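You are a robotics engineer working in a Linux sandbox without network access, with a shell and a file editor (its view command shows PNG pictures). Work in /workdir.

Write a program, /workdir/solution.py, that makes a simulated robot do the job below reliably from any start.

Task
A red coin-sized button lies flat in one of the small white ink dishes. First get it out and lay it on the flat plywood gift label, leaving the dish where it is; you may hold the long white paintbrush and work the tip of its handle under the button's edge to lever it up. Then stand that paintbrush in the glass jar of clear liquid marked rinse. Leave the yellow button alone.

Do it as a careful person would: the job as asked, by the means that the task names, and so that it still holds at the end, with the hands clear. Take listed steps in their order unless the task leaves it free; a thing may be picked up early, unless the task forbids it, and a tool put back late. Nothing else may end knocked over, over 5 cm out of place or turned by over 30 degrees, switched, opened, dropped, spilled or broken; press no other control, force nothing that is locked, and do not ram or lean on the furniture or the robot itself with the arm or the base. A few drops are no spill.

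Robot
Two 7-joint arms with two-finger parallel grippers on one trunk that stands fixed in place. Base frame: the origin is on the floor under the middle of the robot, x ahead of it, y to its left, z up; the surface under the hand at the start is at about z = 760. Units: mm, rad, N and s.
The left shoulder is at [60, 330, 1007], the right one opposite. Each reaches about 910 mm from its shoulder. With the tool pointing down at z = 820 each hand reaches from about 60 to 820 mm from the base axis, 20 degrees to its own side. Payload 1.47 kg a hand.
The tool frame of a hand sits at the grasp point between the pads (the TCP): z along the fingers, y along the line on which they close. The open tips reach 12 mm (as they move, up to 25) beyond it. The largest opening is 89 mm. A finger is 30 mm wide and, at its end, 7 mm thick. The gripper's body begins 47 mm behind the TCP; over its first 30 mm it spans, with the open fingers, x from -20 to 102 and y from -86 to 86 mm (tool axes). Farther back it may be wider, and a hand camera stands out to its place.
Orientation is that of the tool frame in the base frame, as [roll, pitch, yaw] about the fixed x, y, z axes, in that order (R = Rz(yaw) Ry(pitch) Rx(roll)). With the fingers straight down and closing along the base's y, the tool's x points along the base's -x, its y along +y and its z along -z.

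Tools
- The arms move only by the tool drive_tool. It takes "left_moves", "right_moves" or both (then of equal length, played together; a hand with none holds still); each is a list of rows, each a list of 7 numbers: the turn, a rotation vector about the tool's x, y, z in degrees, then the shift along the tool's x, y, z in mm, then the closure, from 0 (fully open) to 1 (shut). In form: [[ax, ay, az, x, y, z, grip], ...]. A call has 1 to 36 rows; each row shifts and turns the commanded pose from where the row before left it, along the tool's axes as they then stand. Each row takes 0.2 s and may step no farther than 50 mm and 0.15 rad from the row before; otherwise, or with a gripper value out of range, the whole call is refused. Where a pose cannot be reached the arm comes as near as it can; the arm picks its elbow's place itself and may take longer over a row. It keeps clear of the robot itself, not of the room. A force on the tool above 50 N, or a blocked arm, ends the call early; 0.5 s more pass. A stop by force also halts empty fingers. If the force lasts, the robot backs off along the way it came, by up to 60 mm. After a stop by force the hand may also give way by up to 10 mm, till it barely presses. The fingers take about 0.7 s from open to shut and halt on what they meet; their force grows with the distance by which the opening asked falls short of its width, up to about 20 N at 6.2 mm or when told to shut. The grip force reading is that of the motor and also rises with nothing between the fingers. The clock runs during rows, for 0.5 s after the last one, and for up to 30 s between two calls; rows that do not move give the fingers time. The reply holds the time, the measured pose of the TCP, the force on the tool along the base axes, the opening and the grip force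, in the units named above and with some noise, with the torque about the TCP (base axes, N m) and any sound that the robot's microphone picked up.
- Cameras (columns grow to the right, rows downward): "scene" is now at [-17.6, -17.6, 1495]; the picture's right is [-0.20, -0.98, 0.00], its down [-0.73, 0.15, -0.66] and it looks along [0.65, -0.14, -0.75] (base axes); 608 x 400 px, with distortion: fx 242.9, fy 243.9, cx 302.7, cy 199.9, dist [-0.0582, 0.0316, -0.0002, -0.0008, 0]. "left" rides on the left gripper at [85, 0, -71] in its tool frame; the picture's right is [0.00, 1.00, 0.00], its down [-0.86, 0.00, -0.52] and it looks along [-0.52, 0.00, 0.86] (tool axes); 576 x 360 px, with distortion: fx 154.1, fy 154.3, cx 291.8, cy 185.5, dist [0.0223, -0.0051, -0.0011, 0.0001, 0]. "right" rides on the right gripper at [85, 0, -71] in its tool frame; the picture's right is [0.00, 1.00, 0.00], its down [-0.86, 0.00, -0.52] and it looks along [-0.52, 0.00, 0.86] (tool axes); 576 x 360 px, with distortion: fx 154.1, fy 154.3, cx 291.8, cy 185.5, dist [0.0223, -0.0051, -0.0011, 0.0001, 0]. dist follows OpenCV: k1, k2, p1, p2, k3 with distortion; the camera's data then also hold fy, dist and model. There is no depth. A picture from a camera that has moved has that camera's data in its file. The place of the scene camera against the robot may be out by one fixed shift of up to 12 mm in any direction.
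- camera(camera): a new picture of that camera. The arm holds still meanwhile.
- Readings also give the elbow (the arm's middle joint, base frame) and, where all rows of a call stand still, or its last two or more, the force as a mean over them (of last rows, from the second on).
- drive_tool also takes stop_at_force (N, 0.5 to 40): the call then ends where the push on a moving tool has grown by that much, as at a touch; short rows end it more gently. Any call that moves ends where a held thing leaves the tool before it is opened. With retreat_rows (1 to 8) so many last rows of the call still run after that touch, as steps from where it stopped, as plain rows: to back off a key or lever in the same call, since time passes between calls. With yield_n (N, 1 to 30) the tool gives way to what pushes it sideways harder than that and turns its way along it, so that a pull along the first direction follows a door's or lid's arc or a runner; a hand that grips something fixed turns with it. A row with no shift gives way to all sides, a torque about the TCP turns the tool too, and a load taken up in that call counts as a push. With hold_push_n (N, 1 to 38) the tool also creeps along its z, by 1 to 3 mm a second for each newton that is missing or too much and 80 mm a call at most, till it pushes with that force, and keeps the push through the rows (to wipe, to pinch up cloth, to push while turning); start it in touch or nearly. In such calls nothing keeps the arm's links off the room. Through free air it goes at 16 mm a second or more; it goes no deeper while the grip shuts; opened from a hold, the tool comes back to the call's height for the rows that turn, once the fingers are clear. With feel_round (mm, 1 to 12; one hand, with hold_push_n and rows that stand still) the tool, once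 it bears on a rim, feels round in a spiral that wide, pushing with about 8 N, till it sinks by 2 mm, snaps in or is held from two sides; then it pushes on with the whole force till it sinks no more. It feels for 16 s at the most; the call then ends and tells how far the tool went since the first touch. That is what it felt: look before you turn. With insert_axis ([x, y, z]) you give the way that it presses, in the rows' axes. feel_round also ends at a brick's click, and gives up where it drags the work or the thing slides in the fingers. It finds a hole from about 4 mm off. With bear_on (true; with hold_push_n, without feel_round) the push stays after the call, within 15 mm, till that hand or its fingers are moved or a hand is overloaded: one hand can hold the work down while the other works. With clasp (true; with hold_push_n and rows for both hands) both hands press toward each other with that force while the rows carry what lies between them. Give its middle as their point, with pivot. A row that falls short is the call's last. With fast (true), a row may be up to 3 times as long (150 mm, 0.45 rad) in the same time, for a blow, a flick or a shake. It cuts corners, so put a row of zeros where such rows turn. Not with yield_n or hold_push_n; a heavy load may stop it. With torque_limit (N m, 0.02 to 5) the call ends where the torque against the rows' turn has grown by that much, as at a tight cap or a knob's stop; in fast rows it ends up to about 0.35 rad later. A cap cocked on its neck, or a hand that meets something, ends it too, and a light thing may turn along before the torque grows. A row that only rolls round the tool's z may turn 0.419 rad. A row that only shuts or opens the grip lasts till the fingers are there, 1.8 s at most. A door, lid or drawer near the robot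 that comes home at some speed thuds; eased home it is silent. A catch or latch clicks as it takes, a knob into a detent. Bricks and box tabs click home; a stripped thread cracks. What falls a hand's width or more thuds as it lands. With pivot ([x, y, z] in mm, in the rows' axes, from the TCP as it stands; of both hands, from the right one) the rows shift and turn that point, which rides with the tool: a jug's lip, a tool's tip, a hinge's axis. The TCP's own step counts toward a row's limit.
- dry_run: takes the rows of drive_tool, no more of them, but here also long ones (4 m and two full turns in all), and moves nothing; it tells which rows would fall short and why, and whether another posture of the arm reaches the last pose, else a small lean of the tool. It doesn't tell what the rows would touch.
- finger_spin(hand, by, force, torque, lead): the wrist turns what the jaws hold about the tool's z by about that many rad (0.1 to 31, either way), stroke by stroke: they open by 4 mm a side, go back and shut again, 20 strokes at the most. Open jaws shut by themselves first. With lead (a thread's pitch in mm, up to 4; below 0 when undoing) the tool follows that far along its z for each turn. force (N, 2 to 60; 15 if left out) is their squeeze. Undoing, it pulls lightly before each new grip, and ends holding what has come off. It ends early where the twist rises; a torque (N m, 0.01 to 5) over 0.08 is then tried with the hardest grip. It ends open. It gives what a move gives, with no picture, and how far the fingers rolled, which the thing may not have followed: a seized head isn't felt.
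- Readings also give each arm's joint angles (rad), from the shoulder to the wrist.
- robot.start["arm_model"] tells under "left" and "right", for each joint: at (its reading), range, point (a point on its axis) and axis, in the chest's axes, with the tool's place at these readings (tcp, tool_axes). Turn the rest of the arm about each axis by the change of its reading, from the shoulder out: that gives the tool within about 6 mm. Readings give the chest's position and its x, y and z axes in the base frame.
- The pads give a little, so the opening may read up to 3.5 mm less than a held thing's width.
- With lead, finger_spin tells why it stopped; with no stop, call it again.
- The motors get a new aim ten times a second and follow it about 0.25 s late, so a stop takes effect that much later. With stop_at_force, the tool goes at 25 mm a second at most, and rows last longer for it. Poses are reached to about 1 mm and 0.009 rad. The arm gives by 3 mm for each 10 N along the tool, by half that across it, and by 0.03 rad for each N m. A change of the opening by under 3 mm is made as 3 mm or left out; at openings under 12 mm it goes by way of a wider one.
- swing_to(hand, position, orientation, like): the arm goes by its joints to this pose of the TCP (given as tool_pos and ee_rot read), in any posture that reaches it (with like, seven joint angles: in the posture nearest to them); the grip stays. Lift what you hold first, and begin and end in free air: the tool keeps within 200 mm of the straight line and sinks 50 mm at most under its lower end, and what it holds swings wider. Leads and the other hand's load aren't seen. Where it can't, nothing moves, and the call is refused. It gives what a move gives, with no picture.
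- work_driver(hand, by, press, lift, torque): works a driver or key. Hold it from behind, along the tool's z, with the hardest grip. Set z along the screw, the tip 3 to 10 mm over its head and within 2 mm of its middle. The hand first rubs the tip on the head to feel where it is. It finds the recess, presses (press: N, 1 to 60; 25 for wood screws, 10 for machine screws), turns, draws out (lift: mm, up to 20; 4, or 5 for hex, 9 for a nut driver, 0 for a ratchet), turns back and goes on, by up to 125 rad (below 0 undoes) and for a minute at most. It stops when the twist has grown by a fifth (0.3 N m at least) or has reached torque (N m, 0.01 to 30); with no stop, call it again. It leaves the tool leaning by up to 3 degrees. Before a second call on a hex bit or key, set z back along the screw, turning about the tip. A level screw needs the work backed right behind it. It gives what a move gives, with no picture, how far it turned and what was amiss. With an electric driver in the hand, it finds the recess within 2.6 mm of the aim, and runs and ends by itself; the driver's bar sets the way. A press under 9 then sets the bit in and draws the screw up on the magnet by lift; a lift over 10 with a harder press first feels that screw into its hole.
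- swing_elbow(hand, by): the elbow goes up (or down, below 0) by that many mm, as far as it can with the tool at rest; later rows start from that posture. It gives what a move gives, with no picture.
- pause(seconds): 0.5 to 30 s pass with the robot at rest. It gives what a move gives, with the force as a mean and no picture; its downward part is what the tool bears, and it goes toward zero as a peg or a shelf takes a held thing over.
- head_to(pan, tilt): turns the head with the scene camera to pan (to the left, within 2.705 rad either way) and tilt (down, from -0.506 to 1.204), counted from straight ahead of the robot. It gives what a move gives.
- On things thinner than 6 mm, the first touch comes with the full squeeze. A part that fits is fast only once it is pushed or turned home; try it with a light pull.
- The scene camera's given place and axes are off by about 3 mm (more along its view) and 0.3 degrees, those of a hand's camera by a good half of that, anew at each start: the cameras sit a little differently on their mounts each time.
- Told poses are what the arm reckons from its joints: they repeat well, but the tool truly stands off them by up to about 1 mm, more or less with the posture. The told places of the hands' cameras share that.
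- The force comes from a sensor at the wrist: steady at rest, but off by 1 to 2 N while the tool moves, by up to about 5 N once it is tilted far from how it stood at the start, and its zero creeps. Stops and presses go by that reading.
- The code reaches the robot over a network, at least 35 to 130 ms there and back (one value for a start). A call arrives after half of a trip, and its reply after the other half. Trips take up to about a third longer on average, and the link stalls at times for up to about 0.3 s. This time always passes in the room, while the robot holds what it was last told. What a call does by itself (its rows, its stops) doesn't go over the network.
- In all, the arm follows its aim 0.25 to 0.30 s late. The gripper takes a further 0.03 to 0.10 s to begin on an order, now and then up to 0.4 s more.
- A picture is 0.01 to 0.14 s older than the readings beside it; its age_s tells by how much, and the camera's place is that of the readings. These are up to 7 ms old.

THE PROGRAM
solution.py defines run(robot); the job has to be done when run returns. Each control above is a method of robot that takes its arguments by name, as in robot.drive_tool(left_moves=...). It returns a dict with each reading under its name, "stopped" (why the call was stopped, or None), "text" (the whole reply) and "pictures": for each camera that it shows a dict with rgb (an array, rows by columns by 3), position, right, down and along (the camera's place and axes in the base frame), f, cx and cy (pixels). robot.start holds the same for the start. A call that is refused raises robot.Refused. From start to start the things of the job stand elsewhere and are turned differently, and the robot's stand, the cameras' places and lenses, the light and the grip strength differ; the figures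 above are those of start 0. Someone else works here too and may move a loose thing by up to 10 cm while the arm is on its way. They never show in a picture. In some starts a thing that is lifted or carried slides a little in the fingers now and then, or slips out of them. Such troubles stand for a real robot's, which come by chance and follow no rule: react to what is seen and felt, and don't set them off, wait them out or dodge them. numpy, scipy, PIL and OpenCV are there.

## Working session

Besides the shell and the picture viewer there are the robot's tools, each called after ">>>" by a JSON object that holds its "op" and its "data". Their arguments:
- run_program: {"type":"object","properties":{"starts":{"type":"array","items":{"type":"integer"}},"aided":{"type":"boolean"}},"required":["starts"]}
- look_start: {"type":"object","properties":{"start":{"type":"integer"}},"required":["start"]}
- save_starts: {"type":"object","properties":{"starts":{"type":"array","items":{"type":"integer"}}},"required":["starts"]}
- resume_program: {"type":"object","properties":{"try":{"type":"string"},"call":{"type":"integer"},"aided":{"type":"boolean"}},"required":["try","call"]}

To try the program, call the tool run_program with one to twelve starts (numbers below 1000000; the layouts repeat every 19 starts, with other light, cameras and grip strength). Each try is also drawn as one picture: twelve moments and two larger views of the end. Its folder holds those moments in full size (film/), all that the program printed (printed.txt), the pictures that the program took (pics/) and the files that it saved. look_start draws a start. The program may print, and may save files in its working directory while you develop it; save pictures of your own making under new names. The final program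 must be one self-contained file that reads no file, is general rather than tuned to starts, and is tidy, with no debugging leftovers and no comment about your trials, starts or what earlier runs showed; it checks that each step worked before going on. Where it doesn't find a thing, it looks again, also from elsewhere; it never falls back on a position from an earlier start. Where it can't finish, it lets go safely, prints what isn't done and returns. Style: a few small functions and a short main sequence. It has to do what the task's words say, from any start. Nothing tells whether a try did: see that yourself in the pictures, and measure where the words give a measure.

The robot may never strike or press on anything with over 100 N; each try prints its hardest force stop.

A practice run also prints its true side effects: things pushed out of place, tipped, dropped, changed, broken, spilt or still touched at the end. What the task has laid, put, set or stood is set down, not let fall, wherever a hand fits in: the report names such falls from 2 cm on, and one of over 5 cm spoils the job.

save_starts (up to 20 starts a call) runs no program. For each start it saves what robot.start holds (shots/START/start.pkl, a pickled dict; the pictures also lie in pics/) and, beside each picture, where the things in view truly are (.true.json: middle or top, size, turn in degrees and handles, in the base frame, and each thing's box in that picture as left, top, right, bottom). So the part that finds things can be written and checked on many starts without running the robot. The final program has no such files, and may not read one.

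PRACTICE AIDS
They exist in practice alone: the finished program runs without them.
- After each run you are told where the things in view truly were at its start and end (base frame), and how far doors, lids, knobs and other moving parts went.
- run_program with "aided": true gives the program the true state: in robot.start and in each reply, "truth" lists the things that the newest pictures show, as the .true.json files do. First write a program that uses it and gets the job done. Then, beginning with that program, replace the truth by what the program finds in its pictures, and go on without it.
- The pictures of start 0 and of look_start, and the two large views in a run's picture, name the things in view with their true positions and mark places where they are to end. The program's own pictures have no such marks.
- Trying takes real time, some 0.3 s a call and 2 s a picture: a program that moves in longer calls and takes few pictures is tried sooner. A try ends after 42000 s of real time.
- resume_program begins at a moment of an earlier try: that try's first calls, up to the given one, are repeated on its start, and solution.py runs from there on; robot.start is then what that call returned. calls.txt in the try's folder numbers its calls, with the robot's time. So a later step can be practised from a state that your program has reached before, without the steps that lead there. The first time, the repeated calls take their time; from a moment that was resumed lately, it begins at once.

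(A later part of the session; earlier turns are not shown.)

View /workdir/v.png

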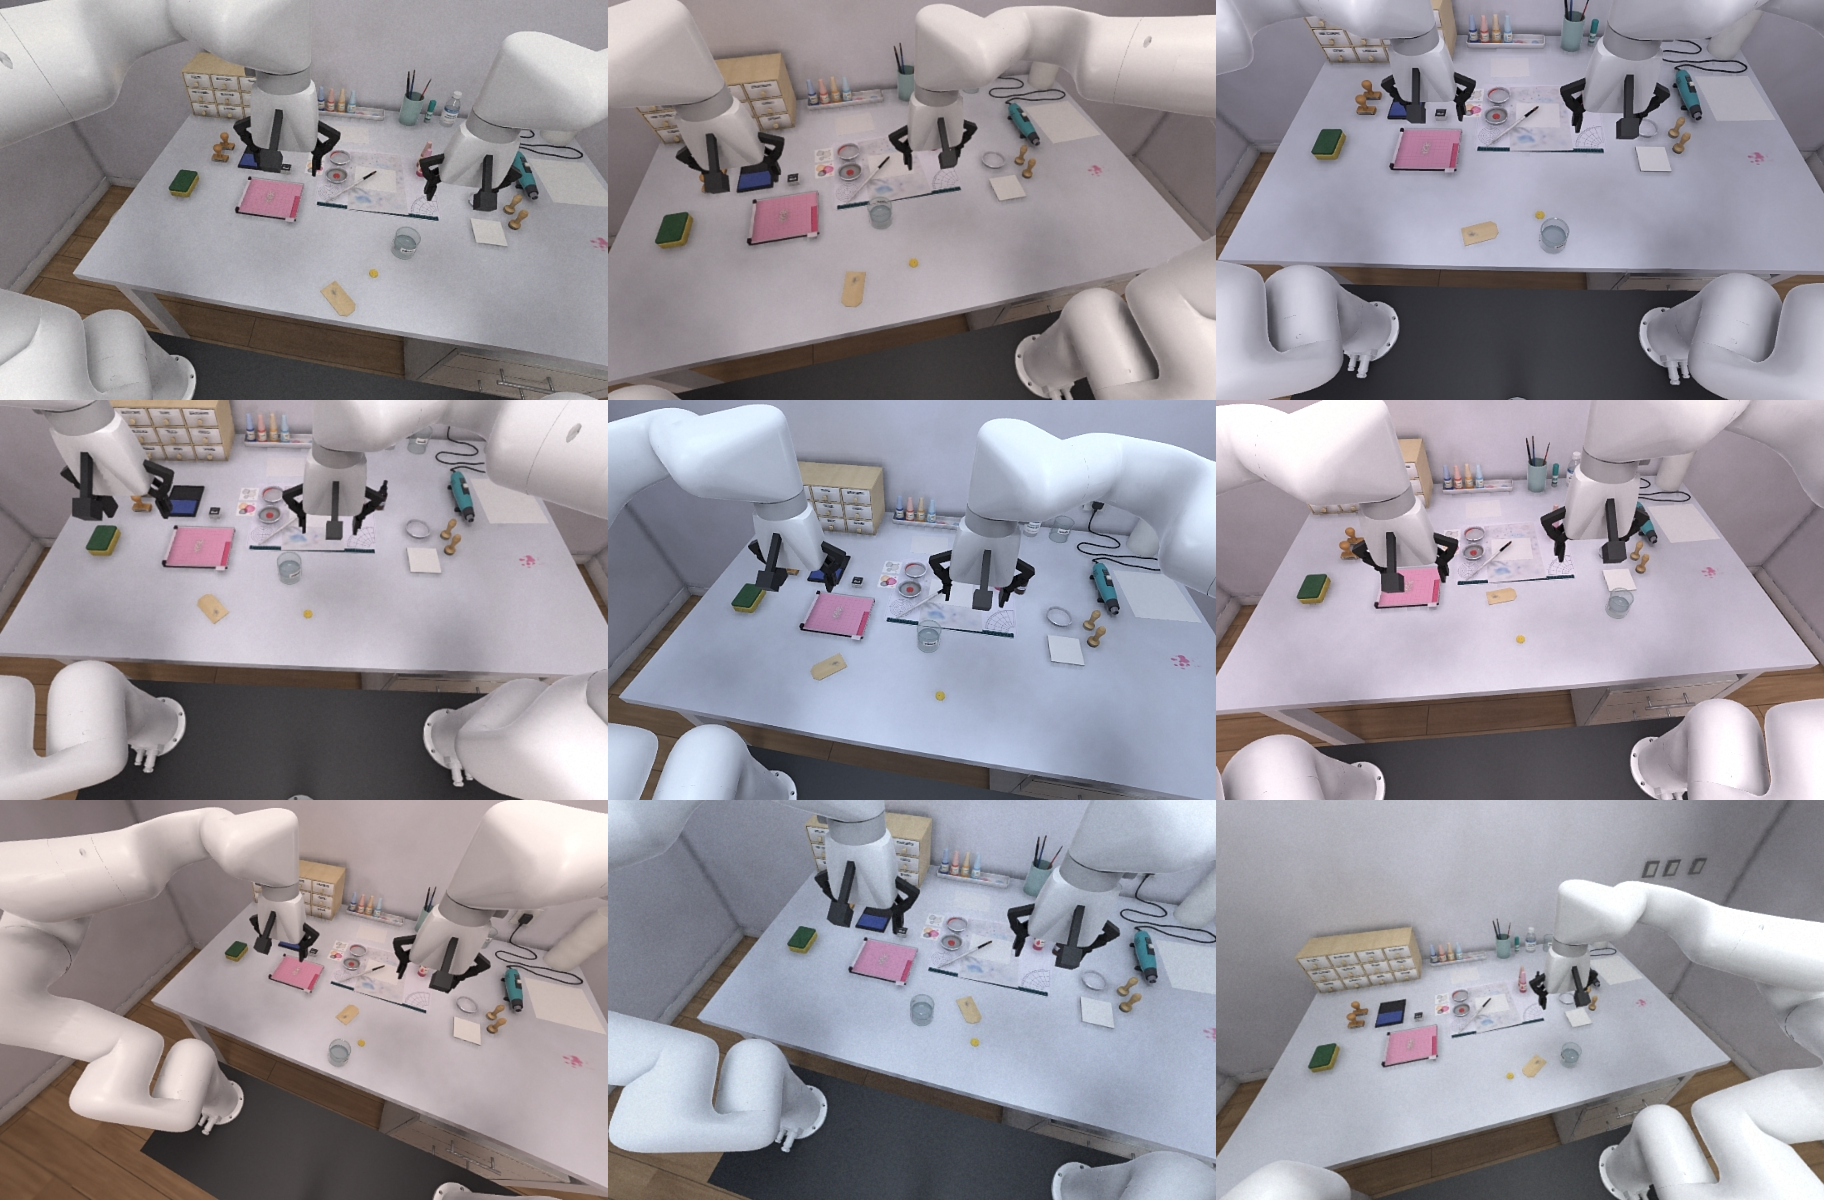

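```bash
mkdir -p /workdir/dev; cd /workdir; cat > dev/kin.py <<'E'
import numpy as np, pickle
from scipy.spatial.transform import Rotation as Rot
from scipy.optimize import least_squares
def load(s): return pickle.load(open(f'/workdir/shots/{s}/start.pkl','rb'))
class Arm:
    def __init__(s,st,h):
        m=st['arm_model'][h]; s.m=m; s.at=np.array(m['at']); s.rng=np.array(m['range'])
        s.P=np.array(m['point']); s.A=np.array(m['axis']); s.A/=np.linalg.norm(s.A,axis=1)[:,None]
        s.c=np.array(st['chest position']); s.C=np.array(st['chest axes']).T
    def fk(s,q):
        R=np.eye(3); t=np.zeros(3); pts=[]
        for p,a,d in zip(s.P,s.A,q-s.at):
            pts.append(s.c+s.C@(R@p+t))
            r=Rot.from_rotvec(a*d).as_matrix()
            t=t+R@(p-r@p); R=R@r
        return s.c+s.C@(R@np.array(s.m['tcp'])+t), s.C@R@np.array(s.m['tool_axes']).T, np.array(pts)
    def ik(s,p,R,q0):
        def f(q):
            a,b,_=s.fk(q)
            return np.r_[a-p,200*Rot.from_matrix(b@R.T).as_rotvec(),0.3*(q-q0)]
        r=least_squares(f,q0,bounds=(s.rng[:,0],s.rng[:,1]))
        return r.x,np.linalg.norm(r.fun[:6])
def tool(heading,lean):
    D=np.diag([-1.,1,-1])
    return Rot.from_euler('z',heading).as_matrix()@Rot.from_euler('y',-lean).as_matrix()@D
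if __name__=='__main__':
    for s in range(19):
        st=load(s); print(s,st['left_tool_pos'],st['left_ee_rot'],st['left_joint angles'],st['right_tool_pos'],st['right_ee_rot'],st['right_joint angles'],st['head pan, tilt'])
    st=load(0); a=Arm(st,'left')
    for p in [(749,34,790),(749,84,790),(749,134,790),(699,34,790),(711,-23,790),(690,0,790)]:
        h=np.arctan2(p[1]-330,p[0]-60)
        for l in [0,3,6,9,12]:
            q,e=a.ik(np.array(p,float),tool(h,np.radians(l)),a.at); print(p,l,round(np.degrees(h)),round(e,1),q.round(2))
E
python3 dev/kin.py
```

```text
0 [444.0, 130.6, 1049.4] [3.141, 0.0, -3.141] [0.923, -0.175, -0.407, 1.976, -0.072, 1.326, -2.602] [404.7, -224.6, 1071.0] [-3.14, 0.0, 3.14] [1.351, -0.628, -0.768, 2.114, -0.422, 1.517, -2.428] [-0.206, 0.848]
1 [375.2, 112.4, 1136.8] [3.142, 0.0, -3.142] [0.892, -0.304, -0.23, 1.854, -0.068, 1.585, -2.47] [416.0, -203.0, 1069.8] [3.142, 0.0, -3.141] [1.4, -0.555, -0.803, 2.073, -0.391, 1.482, -2.428] [0.171, 0.843]
2 [419.6, 195.9, 1076.8] [-3.141, 0.002, -3.138] [1.497, -0.569, -0.855, 2.032, -0.421, 1.513, -2.386] [436.0, -155.1, 1038.2] [3.142, 0.0, 3.141] [1.475, -0.374, -0.888, 2.056, -0.297, 1.339, -2.449] [-0.202, 0.894]
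3 [421.7, 191.2, 1078.8] [3.14, 0.0, -3.142] [1.011, -0.368, -0.527, 2.032, -0.185, 1.435, -2.602] [374.8, -114.8, 1074.1] [-3.14, 0.002, -3.14] [0.969, -0.349, -0.304, 2.065, -0.105, 1.41, -2.445] [0.12, 0.801]
4 [429.7, 170.1, 1040.1] [-3.141, 0.0, 3.141] [1.122, -0.326, -0.618, 2.094, -0.192, 1.319, -2.564] [363.8, -147.0, 1083.3] [-3.142, 0.002, 3.138] [1.025, -0.459, -0.372, 2.114, -0.164, 1.459, -2.431] [0.019, 1.037]
5 [356.3, 295.3, 1113.8] [3.142, 0.0, 3.142] [1.161, -0.82, -0.609, 2.121, -0.438, 1.726, -2.496] [390.4, -36.6, 1049.9] [3.141, 0.0, 3.141] [0.661, -0.127, 0.059, 1.941, 0.007, 1.326, -2.421] [0.04, 1.042]
6 [370.9, 276.6, 1096.8] [-3.142, 0.0, 3.141] [1.265, -0.808, -0.677, 2.136, -0.473, 1.677, -2.436] [390.0, -33.7, 1090.8] [-3.142, 0.0, 3.141] [0.688, -0.117, 0.042, 1.813, 0.005, 1.445, -2.414] [0.161, 0.824]
7 [386.5, 254.7, 1112.6] [-3.142, 0.0, 3.142] [0.768, -0.52, -0.387, 2.065, -0.188, 1.564, -2.712] [376.4, -108.4, 1144.7] [-3.142, 0.0, 3.142] [0.878, -0.284, -0.215, 1.815, -0.059, 1.606, -2.471] [0.34, 0.934]
8 [363.5, 145.4, 1082.8] [3.142, 0.0, 3.141] [0.967, -0.443, -0.326, 2.11, -0.14, 1.456, -2.456] [356.9, -161.5, 1125.5] [-3.14, 0.0, 3.14] [1.14, -0.503, -0.442, 2.002, -0.209, 1.6, -2.4] [-0.08, 0.918]
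9 [346.3, 610.1, 1118.8] [-3.141, 0.0, 3.141] [-0.698, -0.25, -0.065, 1.864, -0.016, 1.525, 2.381] [436.9, -151.8, 1052.9] [-3.14, 0.0, 3.141] [1.433, -0.34, -0.848, 2.009, -0.258, 1.372, -2.473] [0.213, 0.984]
10 [371.6, 122.9, 1130.9] [-3.141, 0.0, 3.141] [0.707, -0.33, -0.096, 1.902, -0.031, 1.567, -2.525] [351.6, -171.7, 1112.8] [3.14, 0.002, 3.142] [1.112, -0.548, -0.431, 2.072, -0.22, 1.574, -2.405] [-0.22, 0.948]
11 [384.8, 256.9, 1089.1] [3.142, 0.0, -3.14] [1.189, -0.682, -0.658, 2.131, -0.396, 1.581, -2.496] [386.3, -66.7, 1124.0] [3.14, 0.001, 3.141] [0.642, -0.185, 0.033, 1.791, 0.005, 1.534, -2.468] [0.394, 0.916]
12 [369.9, 130.3, 1073.3] [3.14, 0.0, -3.14] [1.112, -0.417, -0.431, 2.101, -0.173, 1.428, -2.402] [368.0, -134.7, 1113.7] [-3.141, 0.0, -3.141] [1.018, -0.4, -0.349, 1.986, -0.134, 1.534, -2.442] [-0.25, 0.799]
13 [336.9, 199.8, 1140.3] [3.141, 0.0, -3.142] [1.107, -0.621, -0.422, 2.03, -0.243, 1.686, -2.412] [375.4, -111.8, 1106.2] [3.141, 0.0, -3.141] [0.972, -0.33, -0.298, 1.958, -0.094, 1.499, -2.445] [0.265, 0.974]
14 [367.8, 280.2, 1140.2] [-3.14, 0.0, 3.14] [0.609, -0.559, -0.298, 2.025, -0.155, 1.653, -2.801] [379.5, -96.5, 1084.9] [3.142, 0.0, -3.142] [0.841, -0.284, -0.178, 1.99, -0.051, 1.431, -2.464] [0.469, 0.951]
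15 [404.3, 534.5, 1146.1] [3.142, 0.0, 3.141] [-0.843, -0.237, 0.257, 1.766, 0.059, 1.606, 2.55] [396.1, -239.9, 1083.1] [3.141, 0.002, -3.142] [1.335, -0.682, -0.742, 2.107, -0.442, 1.573, -2.428] [-0.253, 0.745]
16 [379.5, 571.8, 1088.0] [3.141, 0.0, -3.141] [-0.616, -0.262, -0.028, 1.967, -0.007, 1.436, 2.499] [359.7, -154.4, 1125.8] [3.14, 0.002, -3.141] [1.131, -0.48, -0.435, 1.99, -0.195, 1.592, -2.405] [-0.37, 1.011]
17 [352.9, 168.4, 1112.4] [3.142, 0.0, 3.14] [1.063, -0.524, -0.398, 2.065, -0.195, 1.566, -2.429] [360.2, -153.4, 1105.1] [-3.141, 0.0, 3.142] [1.134, -0.49, -0.445, 2.054, -0.204, 1.538, -2.398] [-0.407, 0.901]
18 [370.7, 126.7, 1080.7] [3.142, 0.0, 3.142] [0.934, -0.38, -0.284, 2.073, -0.106, 1.435, -2.459] [347.8, -180.0, 1113.2] [-3.14, 0.0, -3.141] [1.1, -0.572, -0.428, 2.086, -0.227, 1.587, -2.41] [-0.122, 0.756]
(749, 34, 790) 0 -23 16.4 [ 0.32  1.37  0.44  0.4  -0.44  1.34 -3.05]
(749, 34, 790) 3 -23 8.3 [ 0.32  1.38  0.44  0.4  -0.45  1.32 -3.05]
(749, 34, 790) 6 -23 0.2 [ 0.32  1.37  0.43  0.41 -0.44  1.29 -3.05]
(749, 34, 790) 9 -23 0.0 [ 0.31  1.17  0.24  0.79 -0.25  1.05 -3.05]
(749, 34, 790) 12 -23 0.0 [ 0.31  1.09  0.19  0.95 -0.21  0.91 -3.05]
(749, 84, 790) 0 -20 4.9 [ 0.26  1.37  0.45  0.4  -0.45  1.39 -3.05]
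(749, 84, 790) 3 -20 0.0 [ 0.24  1.23  0.3   0.65 -0.3   1.23 -3.05]
(749, 84, 790) 6 -20 0.0 [ 0.24  1.11  0.23  0.87 -0.23  1.07 -3.05]
(749, 84, 790) 9 -20 0.0 [ 0.24  1.04  0.19  1.02 -0.2   0.94 -3.05]
(749, 84, 790) 12 -20 0.0 [ 0.24  0.99  0.17  1.13 -0.18  0.83 -3.05]
(749, 134, 790) 0 -16 0.0 [ 0.17  1.19  0.28  0.7  -0.28  1.27 -3.05]
(749, 134, 790) 3 -16 0.0 [ 0.17  1.09  0.23  0.91 -0.22  1.11 -3.05]
(749, 134, 790) 6 -16 0.0 [ 0.17  1.02  0.2   1.04 -0.2   0.99 -3.05]
(749, 134, 790) 9 -16 0.0 [ 0.17  0.96  0.17  1.16 -0.18  0.88 -3.05]
(749, 134, 790) 12 -16 0.0 [ 0.17  0.92  0.15  1.25 -0.17  0.77 -3.05]
(699, 34, 790) 0 -25 0.0 [ 0.32  1.09  0.24  0.89 -0.23  1.18 -3.05]
(699, 34, 790) 3 -25 0.0 [ 0.32  1.01  0.2   1.04 -0.2   1.05 -3.05]
(699, 34, 790) 6 -25 0.0 [ 0.32  0.96  0.18  1.15 -0.18  0.94 -3.05]
(699, 34, 790) 9 -25 0.0 [ 0.33  0.91  0.16  1.25 -0.17  0.83 -3.05]
(699, 34, 790) 12 -25 0.0 [ 0.33  0.87  0.15  1.34 -0.16  0.73 -3.05]
(711, -23, 790) 0 -28 10.5 [ 0.41  1.37  0.45  0.4  -0.45  1.37 -3.05]
(711, -23, 790) 3 -28 2.4 [ 0.41  1.37  0.45  0.4  -0.45  1.35 -3.05]
(711, -23, 790) 6 -28 0.0 [ 0.4   1.19  0.26  0.73 -0.27  1.13 -3.05]
(711, -23, 790) 9 -28 0.0 [ 0.39  1.1   0.21  0.92 -0.22  0.99 -3.05]
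(711, -23, 790) 12 -28 0.0 [ 0.4   1.03  0.18  1.05 -0.19  0.86 -3.05]
(690, 0, 790) 0 -28 0.0 [ 0.37  1.14  0.26  0.8  -0.25  1.22 -3.05]
(690, 0, 790) 3 -28 0.0 [ 0.37  1.06  0.22  0.97 -0.21  1.09 -3.05]
(690, 0, 790) 6 -28 0.0 [ 0.37  0.99  0.19  1.09 -0.19  0.97 -3.05]
(690, 0, 790) 9 -28 0.0 [ 0.37  0.94  0.17  1.2  -0.18  0.86 -3.05]
(690, 0, 790) 12 -28 0.0 [ 0.38  0.9   0.15  1.29 -0.16  0.75 -3.05]
```

```bash
cd /workdir; cat > dev/base.py <<'E'
import numpy as np, time, pickle
from scipy.spatial.transform import Rotation as Rot
def tool(heading,lean=0):
    D=np.diag([-1.,1,-1])
    return Rot.from_euler('z',heading,degrees=True).as_matrix()@Rot.from_euler('y',-lean,degrees=True).as_matrix()@D
class Hand:
    def __init__(s,robot,side):
        s.r=robot; s.side=side; s.last=robot.start; s.grip=1-s.last[side+'_gripper_width']/88.8; s.grip=min(1,max(0,s.grip))
    def pose(s):
        return np.array(s.last[s.side+'_tool_pos']),Rot.from_euler('xyz',s.last[s.side+'_ee_rot']).as_matrix()
    def move(s,p=None,R=None,grip=None,step=40,n=1,**kw):
        p0,R0=s.pose(); p=p0 if p is None else np.array(p,float); R=R0 if R is None else R
        if grip is not None: s.grip=grip
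        rv=Rot.from_matrix(R0.T@R).as_rotvec()
        n=int(max(n,np.ceil(np.linalg.norm(p-p0)/step),np.ceil(np.linalg.norm(rv)/0.14)))
        rows=[]
        for i in range(n):
            Ri=R0@Rot.from_rotvec(rv*i/n).as_matrix()
            rows.append([*np.degrees(rv/n),*(Ri.T@(p-p0)/n),s.grip])
        s.last=s.r.drive_tool(**{s.side+'_moves':[[float(v) for v in r] for r in rows]},**kw)
        q,Q=s.pose()
        print('move',s.side,p.round(1),'->',q,'rot err',np.degrees(Rot.from_matrix(Q.T@R).magnitude()).round(2),'F',s.last[s.side+'_ft_force'],'w',s.last[s.side+'_gripper_width'],s.last[s.side+'_finger_force'],s.last['stopped'],'q',s.last[s.side+'_joint angles'],list(s.last['pictures']))
        return s.last
    def swing(s,p,R,**kw):
        s.last=s.r.swing_to(hand=s.side,position=[float(v) for v in p],orientation=[float(v) for v in Rot.from_matrix(R).as_euler('xyz')],**kw)
        print('swing',s.last['text'])
def truth(rep,name):
    t=rep['truth']
    for o in t:
        if o['name']==name: return o
E
cat dev/base.py - > solution.py <<'E'
def run(robot):
    print(robot.start['truth'][:2])
    L=Hand(robot,'left')
    b=np.array([749,84,768.])
    r=L.move([640,100,920],tool(0,8)); print(r['text']); print(r.keys())
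    r=robot.camera(camera='left'); print(r['text']); print(r.keys())
    L.move([760,84,870],tool(0,12)); robot.camera(camera='left')
    L.move([755,84,825],tool(0,10)); robot.camera(camera='left')
    L.move([749,84,812],tool(0,6),grip=0.6,n=4); robot.camera(camera='left');robot.camera(camera='scene')
    L.move([711,27,860],tool(0,8),grip=0,n=4); robot.camera(camera='left')
    L.move([500,80,860],tool(0,0))
    for g in (0,0.3,0.5,0.6,0.7,0.8,1.0):
        L.move([500,80,795],tool(0,0),grip=g,n=5)
        L.move([500,80,760],tool(0,0),step=2,stop_at_force=4)
        print(robot.pause(seconds=0.5)['left_ft_force'])
        L.move([500,80,795],tool(0,0))
    for lean in (5,10,20):
        L.move([500,80,800],tool(0,lean),grip=0.65,n=5)
        L.move([500,80,765],tool(0,lean),step=2,stop_at_force=4)
        L.move([500,80,800],tool(0,lean))
    L.move([330,13,870],tool(0,0),grip=0); robot.camera(camera='left')
    R=Hand(robot,'right')
    L.move([400,300,1000],tool(0,0))
    R.move([370,-199,930],tool(0,0)); robot.camera(camera='right')
    R.move([270,-199,870],tool(0,10)); robot.camera(camera='right')
    R.move([370,-300,1050],tool(0,0)); robot.camera(camera='scene')
    print(robot.dry_run(left_moves=[[0,0,0,-600,0,100,0]]))
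E
```

```text
(no output)
```

>>> {"op": "run_program", "data": {"starts": [0], "aided": true}}

```text
start 0: the program ran to its end; ended at 76 s after 59 calls; force stops 0; side effects: none; picture: runs/002_start0/film.png
truly, at the start (base frame, mm): red two-hole button middle [749.0, 84.0, 768.0], turned -90.0 degrees; plywood gift label middle [304.0, 13.0, 761.0], turned 20.0 degrees; white filbert brush middle [711.0, 27.0, 767.0], turned 47.0 degrees; rinse jar middle [349.0, -199.0, 792.0], turned -13.0 degrees; yellow two-hole button middle [400.0, -50.0, 762.0], turned -90.0 degrees; platform lid middle [611.0, 279.0, 774.0], turned to -0.2 degrees (shut 0.0, open 172.0); stamping platform middle [612.0, 281.0, 769.0], turned -90.0 degrees; unglazed tile coaster middle [590.0, -385.0, 764.0], turned -90.0 degrees; dish of thinned peach ink middle [749.0, 84.0, 769.0], turned -90.0 degrees; black ink cube lid middle [750.0, 260.0, 776.0], turned -90.0 degrees; black ink cube middle [750.0, 260.0, 768.0], turned -90.0 degrees; grey foam cleaning dauber middle [630.0, -470.0, 795.0], turned -90.0 degrees; three-colour ink swatch middle [782.0, 165.0, 761.0], its own corners [[750.0, 196.0, 760.0], [750.0, 133.0, 762.0], [813.0, 133.0, 762.0], [813.0, 196.0, 760.0]], 100% lying open
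truly, at the end (base frame, mm): red two-hole button middle [749.0, 84.0, 768.0], turned -90.0 degrees; plywood gift label middle [304.0, 13.0, 761.0], turned 20.0 degrees; white filbert brush middle [711.0, 27.0, 767.0], turned 47.0 degrees; rinse jar middle [349.0, -199.0, 792.0], turned -13.0 degrees; platform lid middle [611.0, 279.0, 774.0], turned to -0.2 degrees (shut 0.0, open 172.0); stamping platform middle [612.0, 281.0, 769.0], turned -90.0 degrees; unglazed tile coaster middle [590.0, -385.0, 764.0], turned -90.0 degrees; yellow two-hole button middle [400.0, -50.0, 762.0], turned -90.0 degrees; grey foam cleaning dauber middle [630.0, -470.0, 795.0], turned -90.0 degrees; black ink cube lid middle [750.0, 260.0, 776.0], turned -90.0 degrees; sponge middle [620.0, 580.0, 776.0]; black ink cube middle [750.0, 260.0, 768.0], turned -90.0 degrees; felt ink dauber middle [690.0, -470.0, 795.0], turned -90.0 degrees; ink pad middle [774.0, 380.0, 767.0], turned -90.0 degrees
truly, parts that move: platform lid turns from 0 (shut) to 172 (open) degrees: -0.2 at the start, -0.2 to -0.2 on the way, -0.2 at the end
 -300. 1050.] -> [ 371.1 -299.6 1049.7] rot err 0.67 F [0.1, -0.3, -0.3] w 88.8 0.0 None q [1.182, -0.855, -0.724, 2.279, -0.515, 1.581, -2.485] []
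{'stopped': None, 'text': 'left hand would fall short: row 1 (row 1: the arm is stretched; short by 247.0 mm and 0.0 rad; no clear posture reaches the last pose from here)', 'left hand would fall short': 'row 1 (row 1: the arm is stretched; short by 247.0 mm and 0.0 rad; no clear posture reaches the last pose from here)', 'truth': [{'name': 'plywood gift label', 'centre': [304.0, 13.0, 761.0], 'size': [90.0, 50.0, 3.0], 'yaw': 20.0, 'tilt': 0, 'foot_top_z': [760.0, 763.0]}, {'name': 'white filbert brush', 'centre': [711.0, 27.0, 767.0], 'size': [10.0, 10.0, 228.0], 'yaw': 47.0, 'tilt': 89, 'foot_top_z': [760.0, 775.0]}, {'name': 'rinse jar', 'centre': [349.0, -199.0, 792.0], 'size': [66.0, 66.0, 65.0], 'yaw': -13.0, 'tilt': 0, 'foot_top_z': [760.0, 825.0]}, {'name': 'platform lid', 'centre': [611.0, 279.0, 774.0], 'handles': [[529.0, 203.0, 774.0]], 'moves': 'turns', 'axis': [-1.0, 0.0, 0.0], 'pivot': [612.0, 371.0, 774.0], 'now': -0.2, 'shut_open': [0.0, 172.0]}, {'name': 'stamping platform', 'centre': [612.0, 281.0, 769.0], 'size': [190.0, 150.0, 19.0], 'yaw': -90.0, 'tilt': 0, 'foot_top_z': [760.0, 779.0]}, {'name': 'unglazed tile coaster', 'centre': [590.0, -385.0, 764.0], 'size': [90.0, 90.0, 8.0], 'yaw': -90.0, 'tilt': 0, 'foot_top_z': [760.0, 768.0]}, {'name': 'yellow two-hole button', 'centre': [400.0, -50.0, 762.0], 'size': [24.0, 23.0, 4.0], 'yaw': -90.0, 'tilt': 0, 'foot_top_z': [760.0, 764.0]}, {'name': 'grey foam cleaning dauber', 'centre': [630.0, -470.0, 795.0], 'size': [32.0, 32.0, 70.0], 'yaw': -90.0, 'tilt': 0, 'foot_top_z': [760.0, 830.0]}, {'name': 'black ink cube lid', 'centre': [750.0, 260.0, 776.0], 'size': [33.0, 33.0, 9.0], 'yaw': -90.0, 'tilt': 0, 'foot_top_z': [771.0, 780.0]}, {'name': 'sponge', 'centre': [620.0, 580.0, 776.0], 'corners': [[665.0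, 550.0, 789.0], [665.0, 610.0, 763.0], [575.0, 610.0, 763.0], [575.0, 550.0, 763.0]], 'top_z': 792.0}, {'name': 'black ink cube', 'centre': [750.0, 260.0, 768.0], 'size': [33.0, 33.0, 16.0], 'yaw': -90.0, 'tilt': 0, 'foot_top_z': [760.0, 776.0]}, {'name': 'felt ink dauber', 'centre': [690.0, -470.0, 795.0], 'size': [32.0, 32.0, 70.0], 'yaw': -90.0, 'tilt': 0, 'foot_top_z': [760.0, 830.0]}, {'name': 'ink pad', 'centre': [774.0, 380.0, 767.0], 'size': [110.0, 72.0, 14.0], 'yaw': -90.0, 'tilt': 0, 'foot_top_z': [760.0, 774.0]}], 'pictures': {}}
```

```bash
cd /workdir; ls runs/002_start0 runs/002_start0/pics; cut -c1-220 runs/002_start0/printed.txt | sed -n 2,200p | grep -v "^{'stopped" 
```

```text
runs/002_start0:
calls.txt
film
film.png
pics
printed.txt
solution.py

runs/002_start0/pics:
000_left.json
000_left.png
000_right.json
000_right.png
000_scene.json
000_scene.png
002_left.json
002_left.png
004_left.json
004_left.png
007_left.json
007_left.png
009_left.json
009_left.png
010_scene.json
010_scene.png
012_left.json
012_left.png
062_left.json
062_left.png
066_right.json
066_right.png
068_right.json
068_right.png
070_scene.json
070_scene.png
move left [640. 100. 920.] -> [639.7 100.4 919.6] rot err 0.23 F [0.1, -0.1, 0.1] w 88.8 0.0 None q [0.719, 0.492, -0.405, 1.593, 0.173, 0.965, -2.859] []
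time_s: 2.1
left_tool_pos: [639.7, 100.4, 919.6]
left_ee_rot: [-3.138, 0.138, 3.141]
left_ft_force: [0.1, -0.1, 0.1]
left_moment: [0.01, 0.01, 0.0]
left_gripper_width: 88.8
left_finger_force: 0.0
left_joint angles: [0.719, 0.492, -0.405, 1.593, 0.173, 0.965, -2.859]
left_elbow: [209.9, 226.0, 1241.9]
right_tool_pos: [404.7, -224.8, 1071.0]
right_ee_rot: [-3.14, 0.0, 3.14]
right_ft_force: [0.0, -0.2, 0.0]
right_moment: [0.02, -0.02, 0.0]
right_gripper_width: 88.8
right_finger_force: 0.1
right_joint angles: [1.349, -0.628, -0.768, 2.114, -0.422, 1.517, -2.428]
right_elbow: [65.0, -475.9, 1266.0]
left joints allow a turn about the tool's z of: [0.175, -6.283]
chest position: [-0.0, 0.1, 1007.1]
chest axes: [[1.0, -0.0001, 0.0], [0.0001, 1.0, 0.0], [0.0, 0.0, 1.0]]
head pan, tilt: [-0.206, 0.848]
dict_keys(['stopped', 'text', 'time_s', 'left_tool_pos', 'left_ee_rot', 'left_ft_force', 'left_moment', 'left_gripper_width', 'left_finger_force', 'left_joint angles', 'left_elbow', 'right_tool_pos', 'right_ee_rot', 'rig
taken
dict_keys(['stopped', 'text', 'taken', 'truth', 'pictures'])
move left [760.  84. 870.] -> [760.5  83.3 872.2] rot err 0.13 F [0.2, -0.4, 0.0] w 88.8 0.1 None q [0.529, 0.984, -0.347, 0.927, 0.246, 1.066, -2.88] []
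move left [755.  84. 825.] -> [755.4  84.8 823. ] rot err 0.41 F [0.0, 0.0, -0.2] w 88.8 0.0 None q [0.518, 1.044, -0.321, 0.944, 0.243, 1.026, -2.876] []
move left [749.  84. 812.] -> [748.3  83.8 812.3] rot err 0.33 F [0.3, -0.1, 0.0] w 36.0 0.1 None q [0.489, 1.093, -0.298, 0.859, 0.25, 1.117, -2.878] []
move left [711.  27. 860.] -> [710.9  27.6 860.1] rot err 0.47 F [0.5, 0.2, 0.0] w 88.8 0.0 None q [0.639, 0.942, -0.353, 1.012, 0.26, 1.103, -2.806] []
move left [500.  80. 860.] -> [500.5  80.  860.4] rot err 0.41 F [-0.2, -0.5, 0.3] w 88.8 0.0 None q [0.899, 0.269, -0.401, 2.053, 0.133, 0.841, -2.721] []
move left [500.  80. 795.] -> [499.4  80.1 794.5] rot err 0.25 F [-0.3, -0.3, 0.1] w 88.8 0.0 None q [0.894, 0.401, -0.389, 2.091, 0.241, 0.691, -2.794] []
move left [500.  80. 760.] -> [499.9  79.8 772.4] rot err 0.35 F [-0.1, 0.0, 0.2] w 88.8 0.2 stopped in row 14 (left hand): the force on the tool changed by as much as was asked; the commanded pose now lies on the row's 
[-0.1, 0.2, 0.0]
move left [500.  80. 795.] -> [500.   79.5 794.5] rot err 0.29 F [0.1, 0.0, -0.3] w 88.8 0.1 None q [0.878, 0.4, -0.374, 2.089, 0.229, 0.689, -2.791] []
move left [500.  80. 795.] -> [500.3  80.3 794.8] rot err 0.35 F [-0.1, -0.1, -0.3] w 61.6 0.1 None q [0.883, 0.401, -0.377, 2.087, 0.218, 0.693, -2.78] []
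move left [500.  80. 760.] -> [500.2  79.8 781.1] rot err 0.33 F [-0.3, 0.2, 0.6] w 61.6 0.1 stopped in row 10 (left hand): the force on the tool changed by as much as was asked; the commanded pose now lies on the row's 
[-0.2, -0.2, -0.1]
move left [500.  80. 795.] -> [499.7  81.5 794.4] rot err 0.38 F [-0.3, -0.2, 0.0] w 61.6 0.1 None q [0.867, 0.396, -0.365, 2.094, 0.223, 0.686, -2.78] []
move left [500.  80. 795.] -> [500.7  79.7 795.1] rot err 0.29 F [-0.2, -0.2, -0.2] w 44.8 0.1 None q [0.866, 0.4, -0.361, 2.087, 0.222, 0.689, -2.786] []
move left [500.  80. 760.] -> [500.4  79.1 783.7] rot err 0.1 F [0.1, 0.1, -0.5] w 44.8 0.1 stopped in row 9 (left hand): the force on the tool changed by as much as was asked; the commanded pose now lies on the row's li
[-0.1, 0.1, 0.0]
move left [500.  80. 795.] -> [499.8  80.3 794.8] rot err 0.15 F [-0.1, -0.2, -0.4] w 44.8 0.0 None q [0.862, 0.396, -0.354, 2.093, 0.211, 0.686, -2.777] []
move left [500.  80. 795.] -> [499.9  80.2 794.9] rot err 0.15 F [-0.1, -0.1, -0.1] w 35.6 0.0 None q [0.86, 0.396, -0.354, 2.093, 0.211, 0.686, -2.777] []
move left [500.  80. 760.] -> [499.7  80.  784.5] rot err 0.38 F [-0.2, -0.1, 0.0] w 36.0 0.1 stopped in row 7 (left hand): the force on the tool changed by as much as was asked; the commanded pose now lies on the row's 
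[-0.1, -0.1, -0.1]
move left [500.  80. 795.] -> [500.2  79.7 795.1] rot err 0.42 F [-0.1, 0.0, -0.2] w 36.0 0.2 None q [0.852, 0.4, -0.346, 2.08, 0.209, 0.7, -2.775] []
move left [500.  80. 795.] -> [500.3  80.8 795.4] rot err 0.15 F [-0.1, 0.0, -0.2] w 26.8 0.1 None q [0.852, 0.394, -0.347, 2.091, 0.208, 0.686, -2.773] []
move left [500.  80. 760.] -> [500.3  80.  785.2] rot err 0.1 F [-0.2, -0.3, 0.0] w 26.8 0.1 stopped in row 8 (left hand): the force on the tool changed by as much as was asked; the commanded pose now lies on the row's l
[0.1, -0.1, -0.1]
move left [500.  80. 795.] -> [499.9  80.1 795.4] rot err 0.24 F [0.1, -0.3, -0.5] w 26.8 0.0 None q [0.846, 0.393, -0.339, 2.093, 0.202, 0.684, -2.77] []
move left [500.  80. 795.] -> [499.9  80.  794.4] rot err 0.34 F [0.1, -0.1, -0.4] w 17.6 0.1 None q [0.846, 0.394, -0.339, 2.093, 0.204, 0.682, -2.763] []
move left [500.  80. 760.] -> [500.2  80.1 785.5] rot err 0.34 F [0.1, -0.2, 0.3] w 18.0 0.0 stopped in row 7 (left hand): the force on the tool changed by as much as was asked; the commanded pose now lies on the row's l
[-0.1, -0.2, 0.0]
move left [500.  80. 795.] -> [499.8  80.2 795.4] rot err 0.24 F [-0.1, 0.1, -0.3] w 18.0 0.0 None q [0.84, 0.391, -0.332, 2.094, 0.197, 0.682, -2.768] []
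move left [500.  80. 795.] -> [499.5  80.1 794.9] rot err 0.36 F [0.0, -0.3, -0.1] w 0.0 16.0 None q [0.836, 0.396, -0.33, 2.087, 0.201, 0.695, -2.77] []
move left [500.  80. 760.] -> [499.4  79.6 784.5] rot err 0.23 F [0.0, 0.2, 0.2] w 0.0 16.2 stopped in row 8 (left hand): the force on the tool changed by as much as was asked; the commanded pose now lies on the row's li
[0.0, 0.1, 0.0]
move left [500.  80. 795.] -> [500.4  80.3 795.4] rot err 0.12 F [-0.1, 0.0, -0.3] w 0.0 16.5 None q [0.829, 0.393, -0.323, 2.089, 0.195, 0.688, -2.763] []
move left [500.  80. 800.] -> [499.8  79.6 799.8] rot err 0.39 F [-0.1, 0.3, 0.0] w 30.8 0.1 None q [0.881, 0.347, -0.351, 2.175, 0.127, 0.564, -2.693] []
move left [500.  80. 765.] -> [499.9  80.  786.2] rot err 0.34 F [-0.1, -0.2, 0.1] w 30.8 0.1 stopped in row 9 (left hand): the force on the tool changed by as much as was asked; the commanded pose now lies on the row's 
move left [500.  80. 800.] -> [499.3  80.5 799.4] rot err 0.23 F [0.4, -0.3, 0.0] w 30.8 0.1 None q [0.867, 0.347, -0.34, 2.168, 0.126, 0.578, -2.693] []
move left [500.  80. 800.] -> [500.3  79.4 800.9] rot err 0.29 F [0.0, -0.2, 0.0] w 30.8 0.1 None q [0.92, 0.325, -0.377, 2.234, 0.052, 0.463, -2.616] []
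move left [500.  80. 765.] -> [500.7  79.4 787.2] rot err 0.24 F [-0.1, 0.1, 0.4] w 30.8 0.1 stopped in row 9 (left hand): the force on the tool changed by as much as was asked; the commanded pose now lies on the row's l
move left [500.  80. 800.] -> [500.3  80.5 799.9] rot err 0.17 F [0.2, -0.1, 0.4] w 30.8 0.1 None q [0.909, 0.323, -0.368, 2.239, 0.047, 0.456, -2.613] []
move left [500.  80. 800.] -> [499.4  80.2 799.8] rot err 0.35 F [0.2, -0.1, 0.3] w 30.8 0.0 None q [1.072, 0.307, -0.52, 2.368, -0.164, 0.216, -2.391] []
move left [500.  80. 765.] -> [499.4  79.4 788.7] rot err 0.44 F [0.1, -0.4, 0.3] w 30.8 0.1 stopped in row 8 (left hand): the force on the tool changed by as much as was asked; the commanded pose now lies on the row's l
move left [500.  80. 800.] -> [499.9  80.  800.3] rot err 0.3 F [-0.3, -0.4, -0.1] w 30.8 0.0 None q [1.089, 0.311, -0.538, 2.37, -0.192, 0.211, -2.365] []
move left [330.  13. 870.] -> [329.7  12.7 869.2] rot err 0.31 F [-0.2, -0.1, 0.3] w 88.8 0.0 None q [1.215, -0.037, -0.346, 2.386, -0.024, 0.789, -2.257] []
move left [ 400.  300. 1000.] -> [ 399.9  300.1 1000.2] rot err 0.3 F [-0.3, -0.7, 0.1] w 88.8 0.0 None q [0.918, -0.611, -0.677, 2.363, -0.379, 1.302, -2.7] []
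move right [ 370. -199.  930.] -> [ 369.7 -199.7  929.8] rot err 0.17 F [0.1, -0.3, -0.3] w 88.8 0.0 None q [1.328, -0.632, -0.841, 2.529, -0.511, 1.126, -2.306] []
move right [ 270. -199.  870.] -> [ 270.3 -199.3  869.8] rot err 0.53 F [-0.1, -0.2, -0.1] w 88.8 0.0 None q [1.108, -0.958, -0.559, 3.012, -0.703, 0.981, -2.014] []
move right [ 370. -300. 1050.] -> [ 371.1 -299.6 1049.7] rot err 0.67 F [0.1, -0.3, -0.3] w 88.8 0.0 None q [1.182, -0.855, -0.724, 2.279, -0.515, 1.581, -2.485] []
```

```bash
cd /workdir; cat > dev/mont.py <<'E'
import sys
from PIL import Image, ImageDraw
def mont(files,cols=2,scale=1.5,out='/workdir/v.png',crop=None):
    ims=[Image.open(f).convert('RGB') for f in files]
    if crop: ims=[i.crop(crop) for i in ims]
    w=int(max(i.width for i in ims)*scale); h=int(max(i.height for i in ims)*scale)
    W=Image.new('RGB',(w*cols,h*((len(ims)+cols-1)//cols)))
    for k,i in enumerate(ims):
        i=i.resize((int(i.width*scale),int(i.height*scale)),Image.LANCZOS)
        ImageDraw.Draw(i).text((4,4),files[k].replace('/workdir/','').replace('runs/','').replace('pics/',''),fill=(255,0,0))
        W.paste(i,((k%cols)*w,(k//cols)*h))
    W.save(out)
if __name__=='__main__':
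    mont(sys.argv[3:],int(sys.argv[1]),float(sys.argv[2]))
E
P=runs/002_start0/pics; python3 dev/mont.py 2 1.6 $P/002_left.png $P/004_left.png $P/007_left.png $P/009_left.png $P/012_left.png $P/062_left.png; grep -m1 "stopped in row" runs/002_start0/printed.txt; grep -m2 "dict_keys" runs/002_start0/printed.txt
```

```text
move left [500.  80. 760.] -> [499.9  79.8 772.4] rot err 0.35 F [-0.1, 0.0, 0.2] w 88.8 0.2 stopped in row 14 (left hand): the force on the tool changed by as much as was asked; the commanded pose now lies on the row's line, as far along as the tool got q [0.873, 0.45, -0.361, 2.093, 0.265, 0.642, -2.805] []
dict_keys(['stopped', 'text', 'time_s', 'left_tool_pos', 'left_ee_rot', 'left_ft_force', 'left_moment', 'left_gripper_width', 'left_finger_force', 'left_joint angles', 'left_elbow', 'right_tool_pos', 'right_ee_rot', 'right_ft_force', 'right_moment', 'right_gripper_width', 'right_finger_force', 'right_joint angles', 'right_elbow', "left joints allow a turn about the tool's z of", 'chest position', 'chest axes', 'head pan, tilt', 'truth', 'pictures'])
dict_keys(['stopped', 'text', 'taken', 'truth', 'pictures'])
```

View /workdir/v.png

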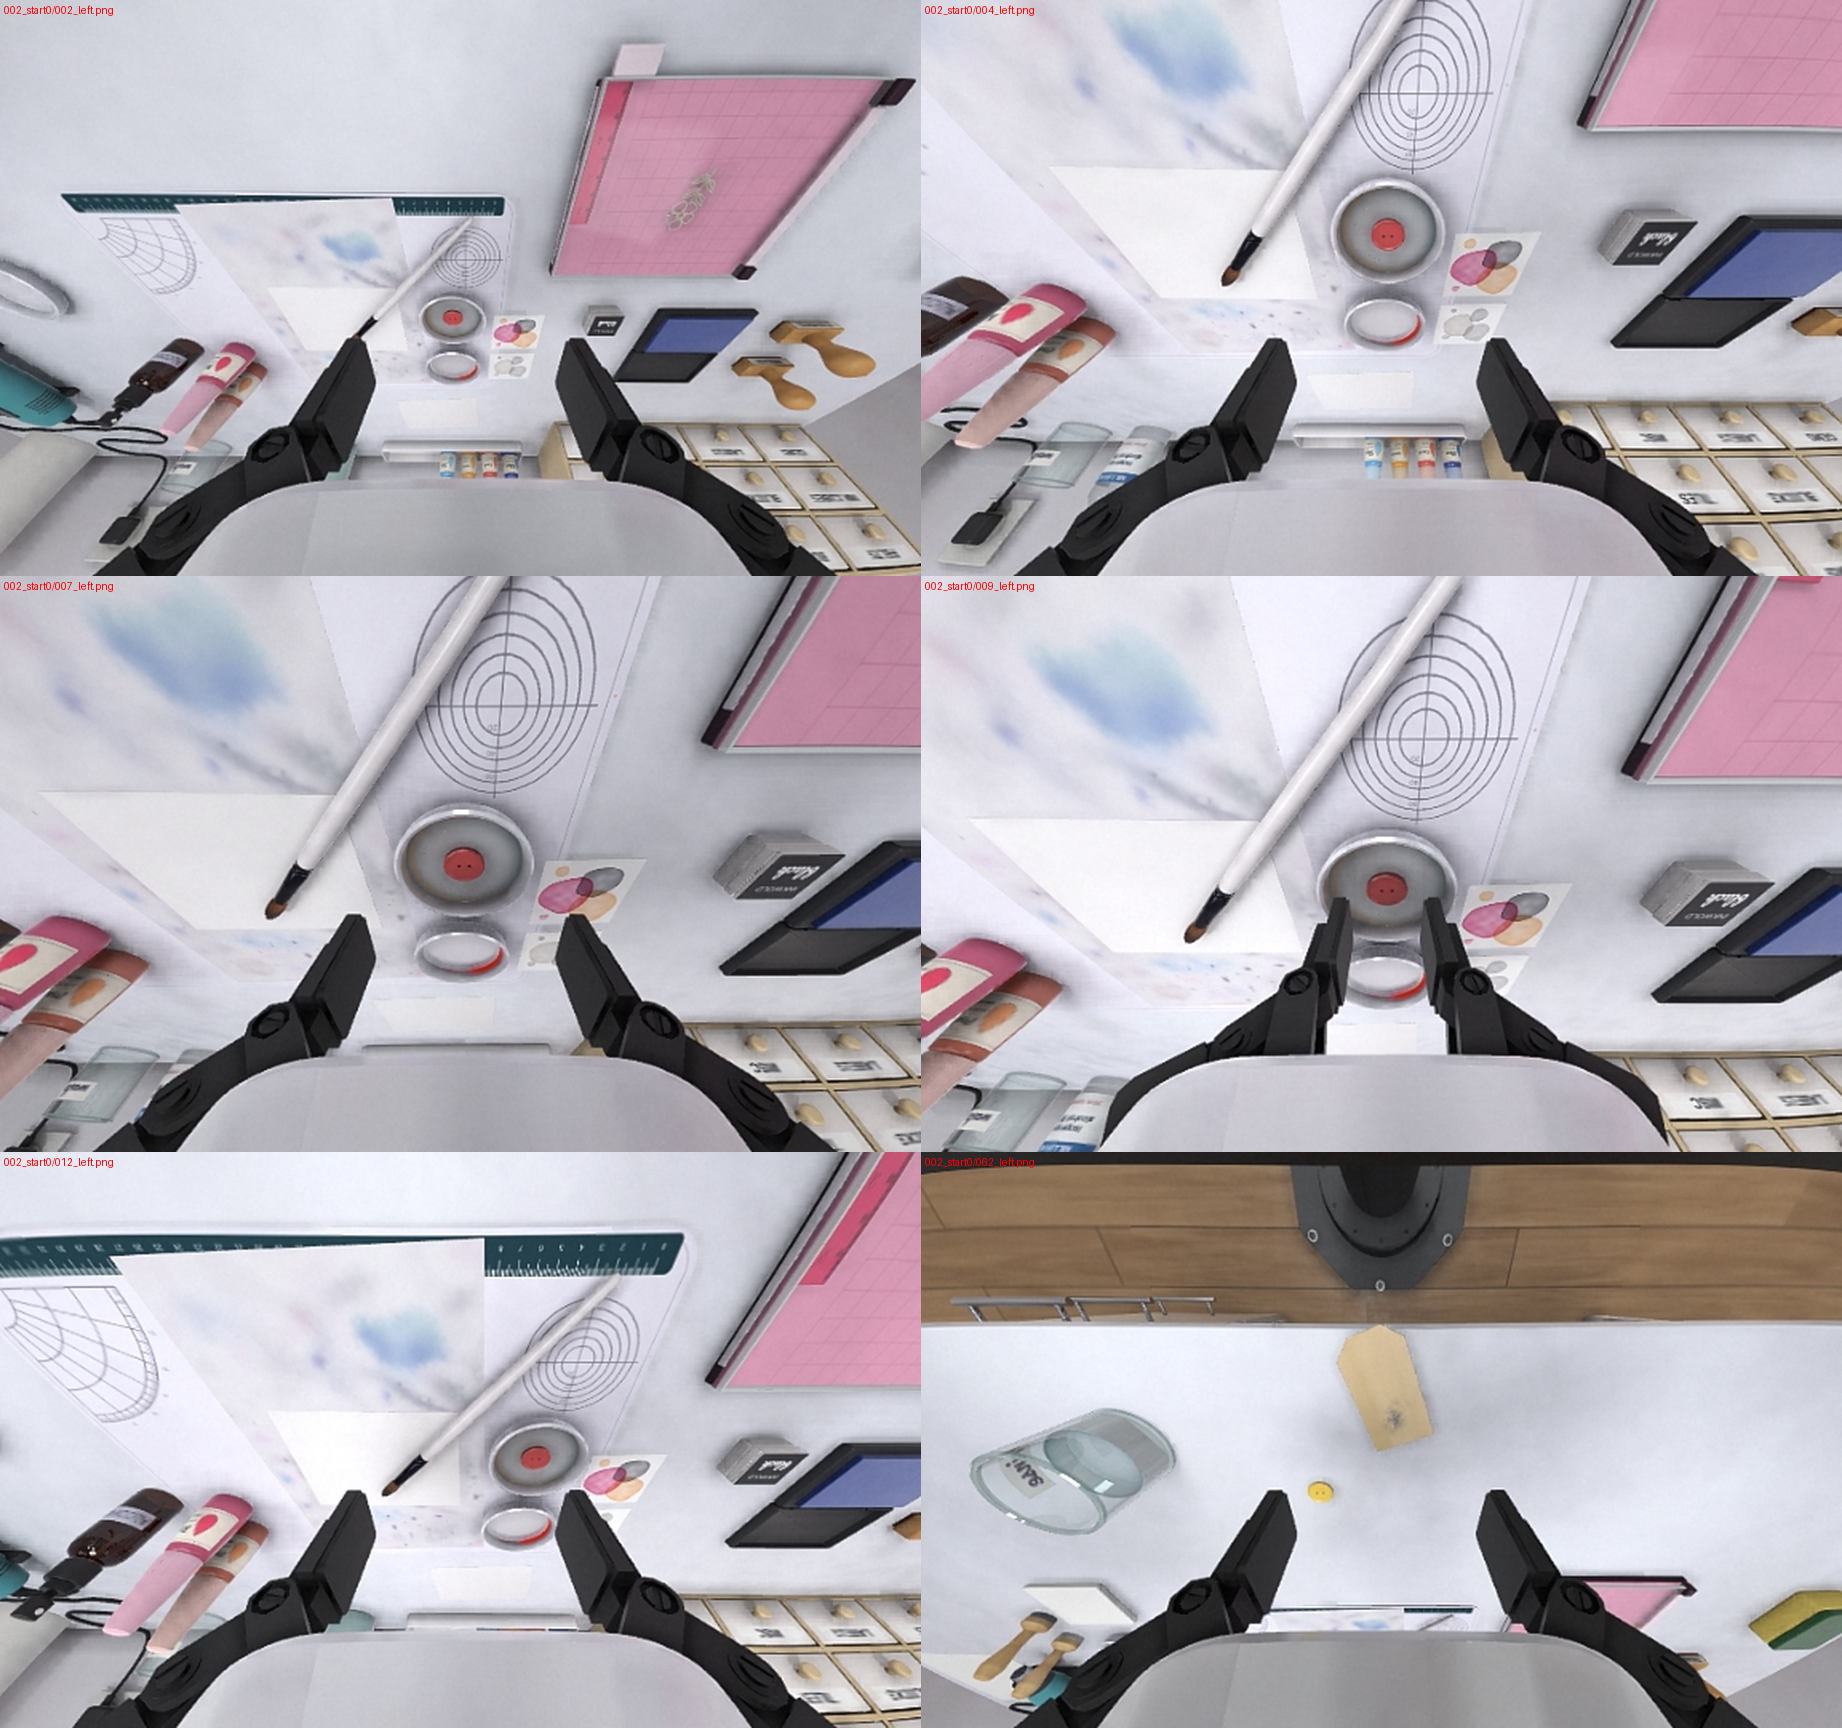

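```bash
cd /workdir; cat > dev/cam.py <<'E'
import numpy as np, json, cv2
from PIL import Image
def loadpic(f):
    d=json.load(open(f.replace('.png','.json'))); d={k:(np.array(v) if isinstance(v,list) else v) for k,v in d.items()}
    d['rgb']=np.array(Image.open(f).convert('RGB')); return d
def project(p,P):
    d=np.asarray(P,float)-p['position']; z=d@p['along']; z=np.where(z>1,z,np.nan); x=d@p['right']/z; y=d@p['down']/z
    k1,k2,p1,p2,k3=p['dist']; r=x*x+y*y; r=np.where(r<5.5,r,np.nan); k=1+r*(k1+r*(k2+r*k3))
    return np.stack([p['f']*(x*k+2*p1*x*y+p2*(r+2*x*x))+p['cx'],p['fy']*(y*k+p1*(r+2*y*y)+2*p2*x*y)+p['cy']],-1)
def ortho(p,c,half,z,res):
    a=np.arange(-half,half+1e-6,res); X,Y=np.meshgrid(c[0]-a,c[1]-a,indexing='ij')
    uv=np.nan_to_num(project(p,np.stack([X,Y,np.full_like(X,z)],-1)),nan=-9).astype(np.float32)
    return cv2.remap(p['rgb'],uv[...,0],uv[...,1],cv2.INTER_CUBIC)
E
cd dev; python3 -c "
from cam import *
P='../runs/002_start0/pics/'
a=ortho(loadpic(P+'007_left.png'),(749,84),50,770,1/6)
b=ortho(loadpic(P+'012_left.png'),(711,27),150,767,0.5)
c=ortho(loadpic(P+'066_right.png'),(349,-199),75,825,0.25)
for im,res in ((a,1/6),(b,.5),(c,.25)):
    for t in range(0,601,int(10/res)): im[300,t]=(255,0,255); im[t,300]=(255,0,255); im[297:304,t]=(255,0,255); im[t,297:304]=(255,0,255)
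top=np.hstack([a,b,c])
bot=np.hstack([cv2.resize(loadpic(P+f)['rgb'],(901,563)) for f in ('066_right.png','068_right.png')])
Image.fromarray(np.vstack([top[:,:1802],bot])).save('../v.png')
"
```

```text
(no output)
```

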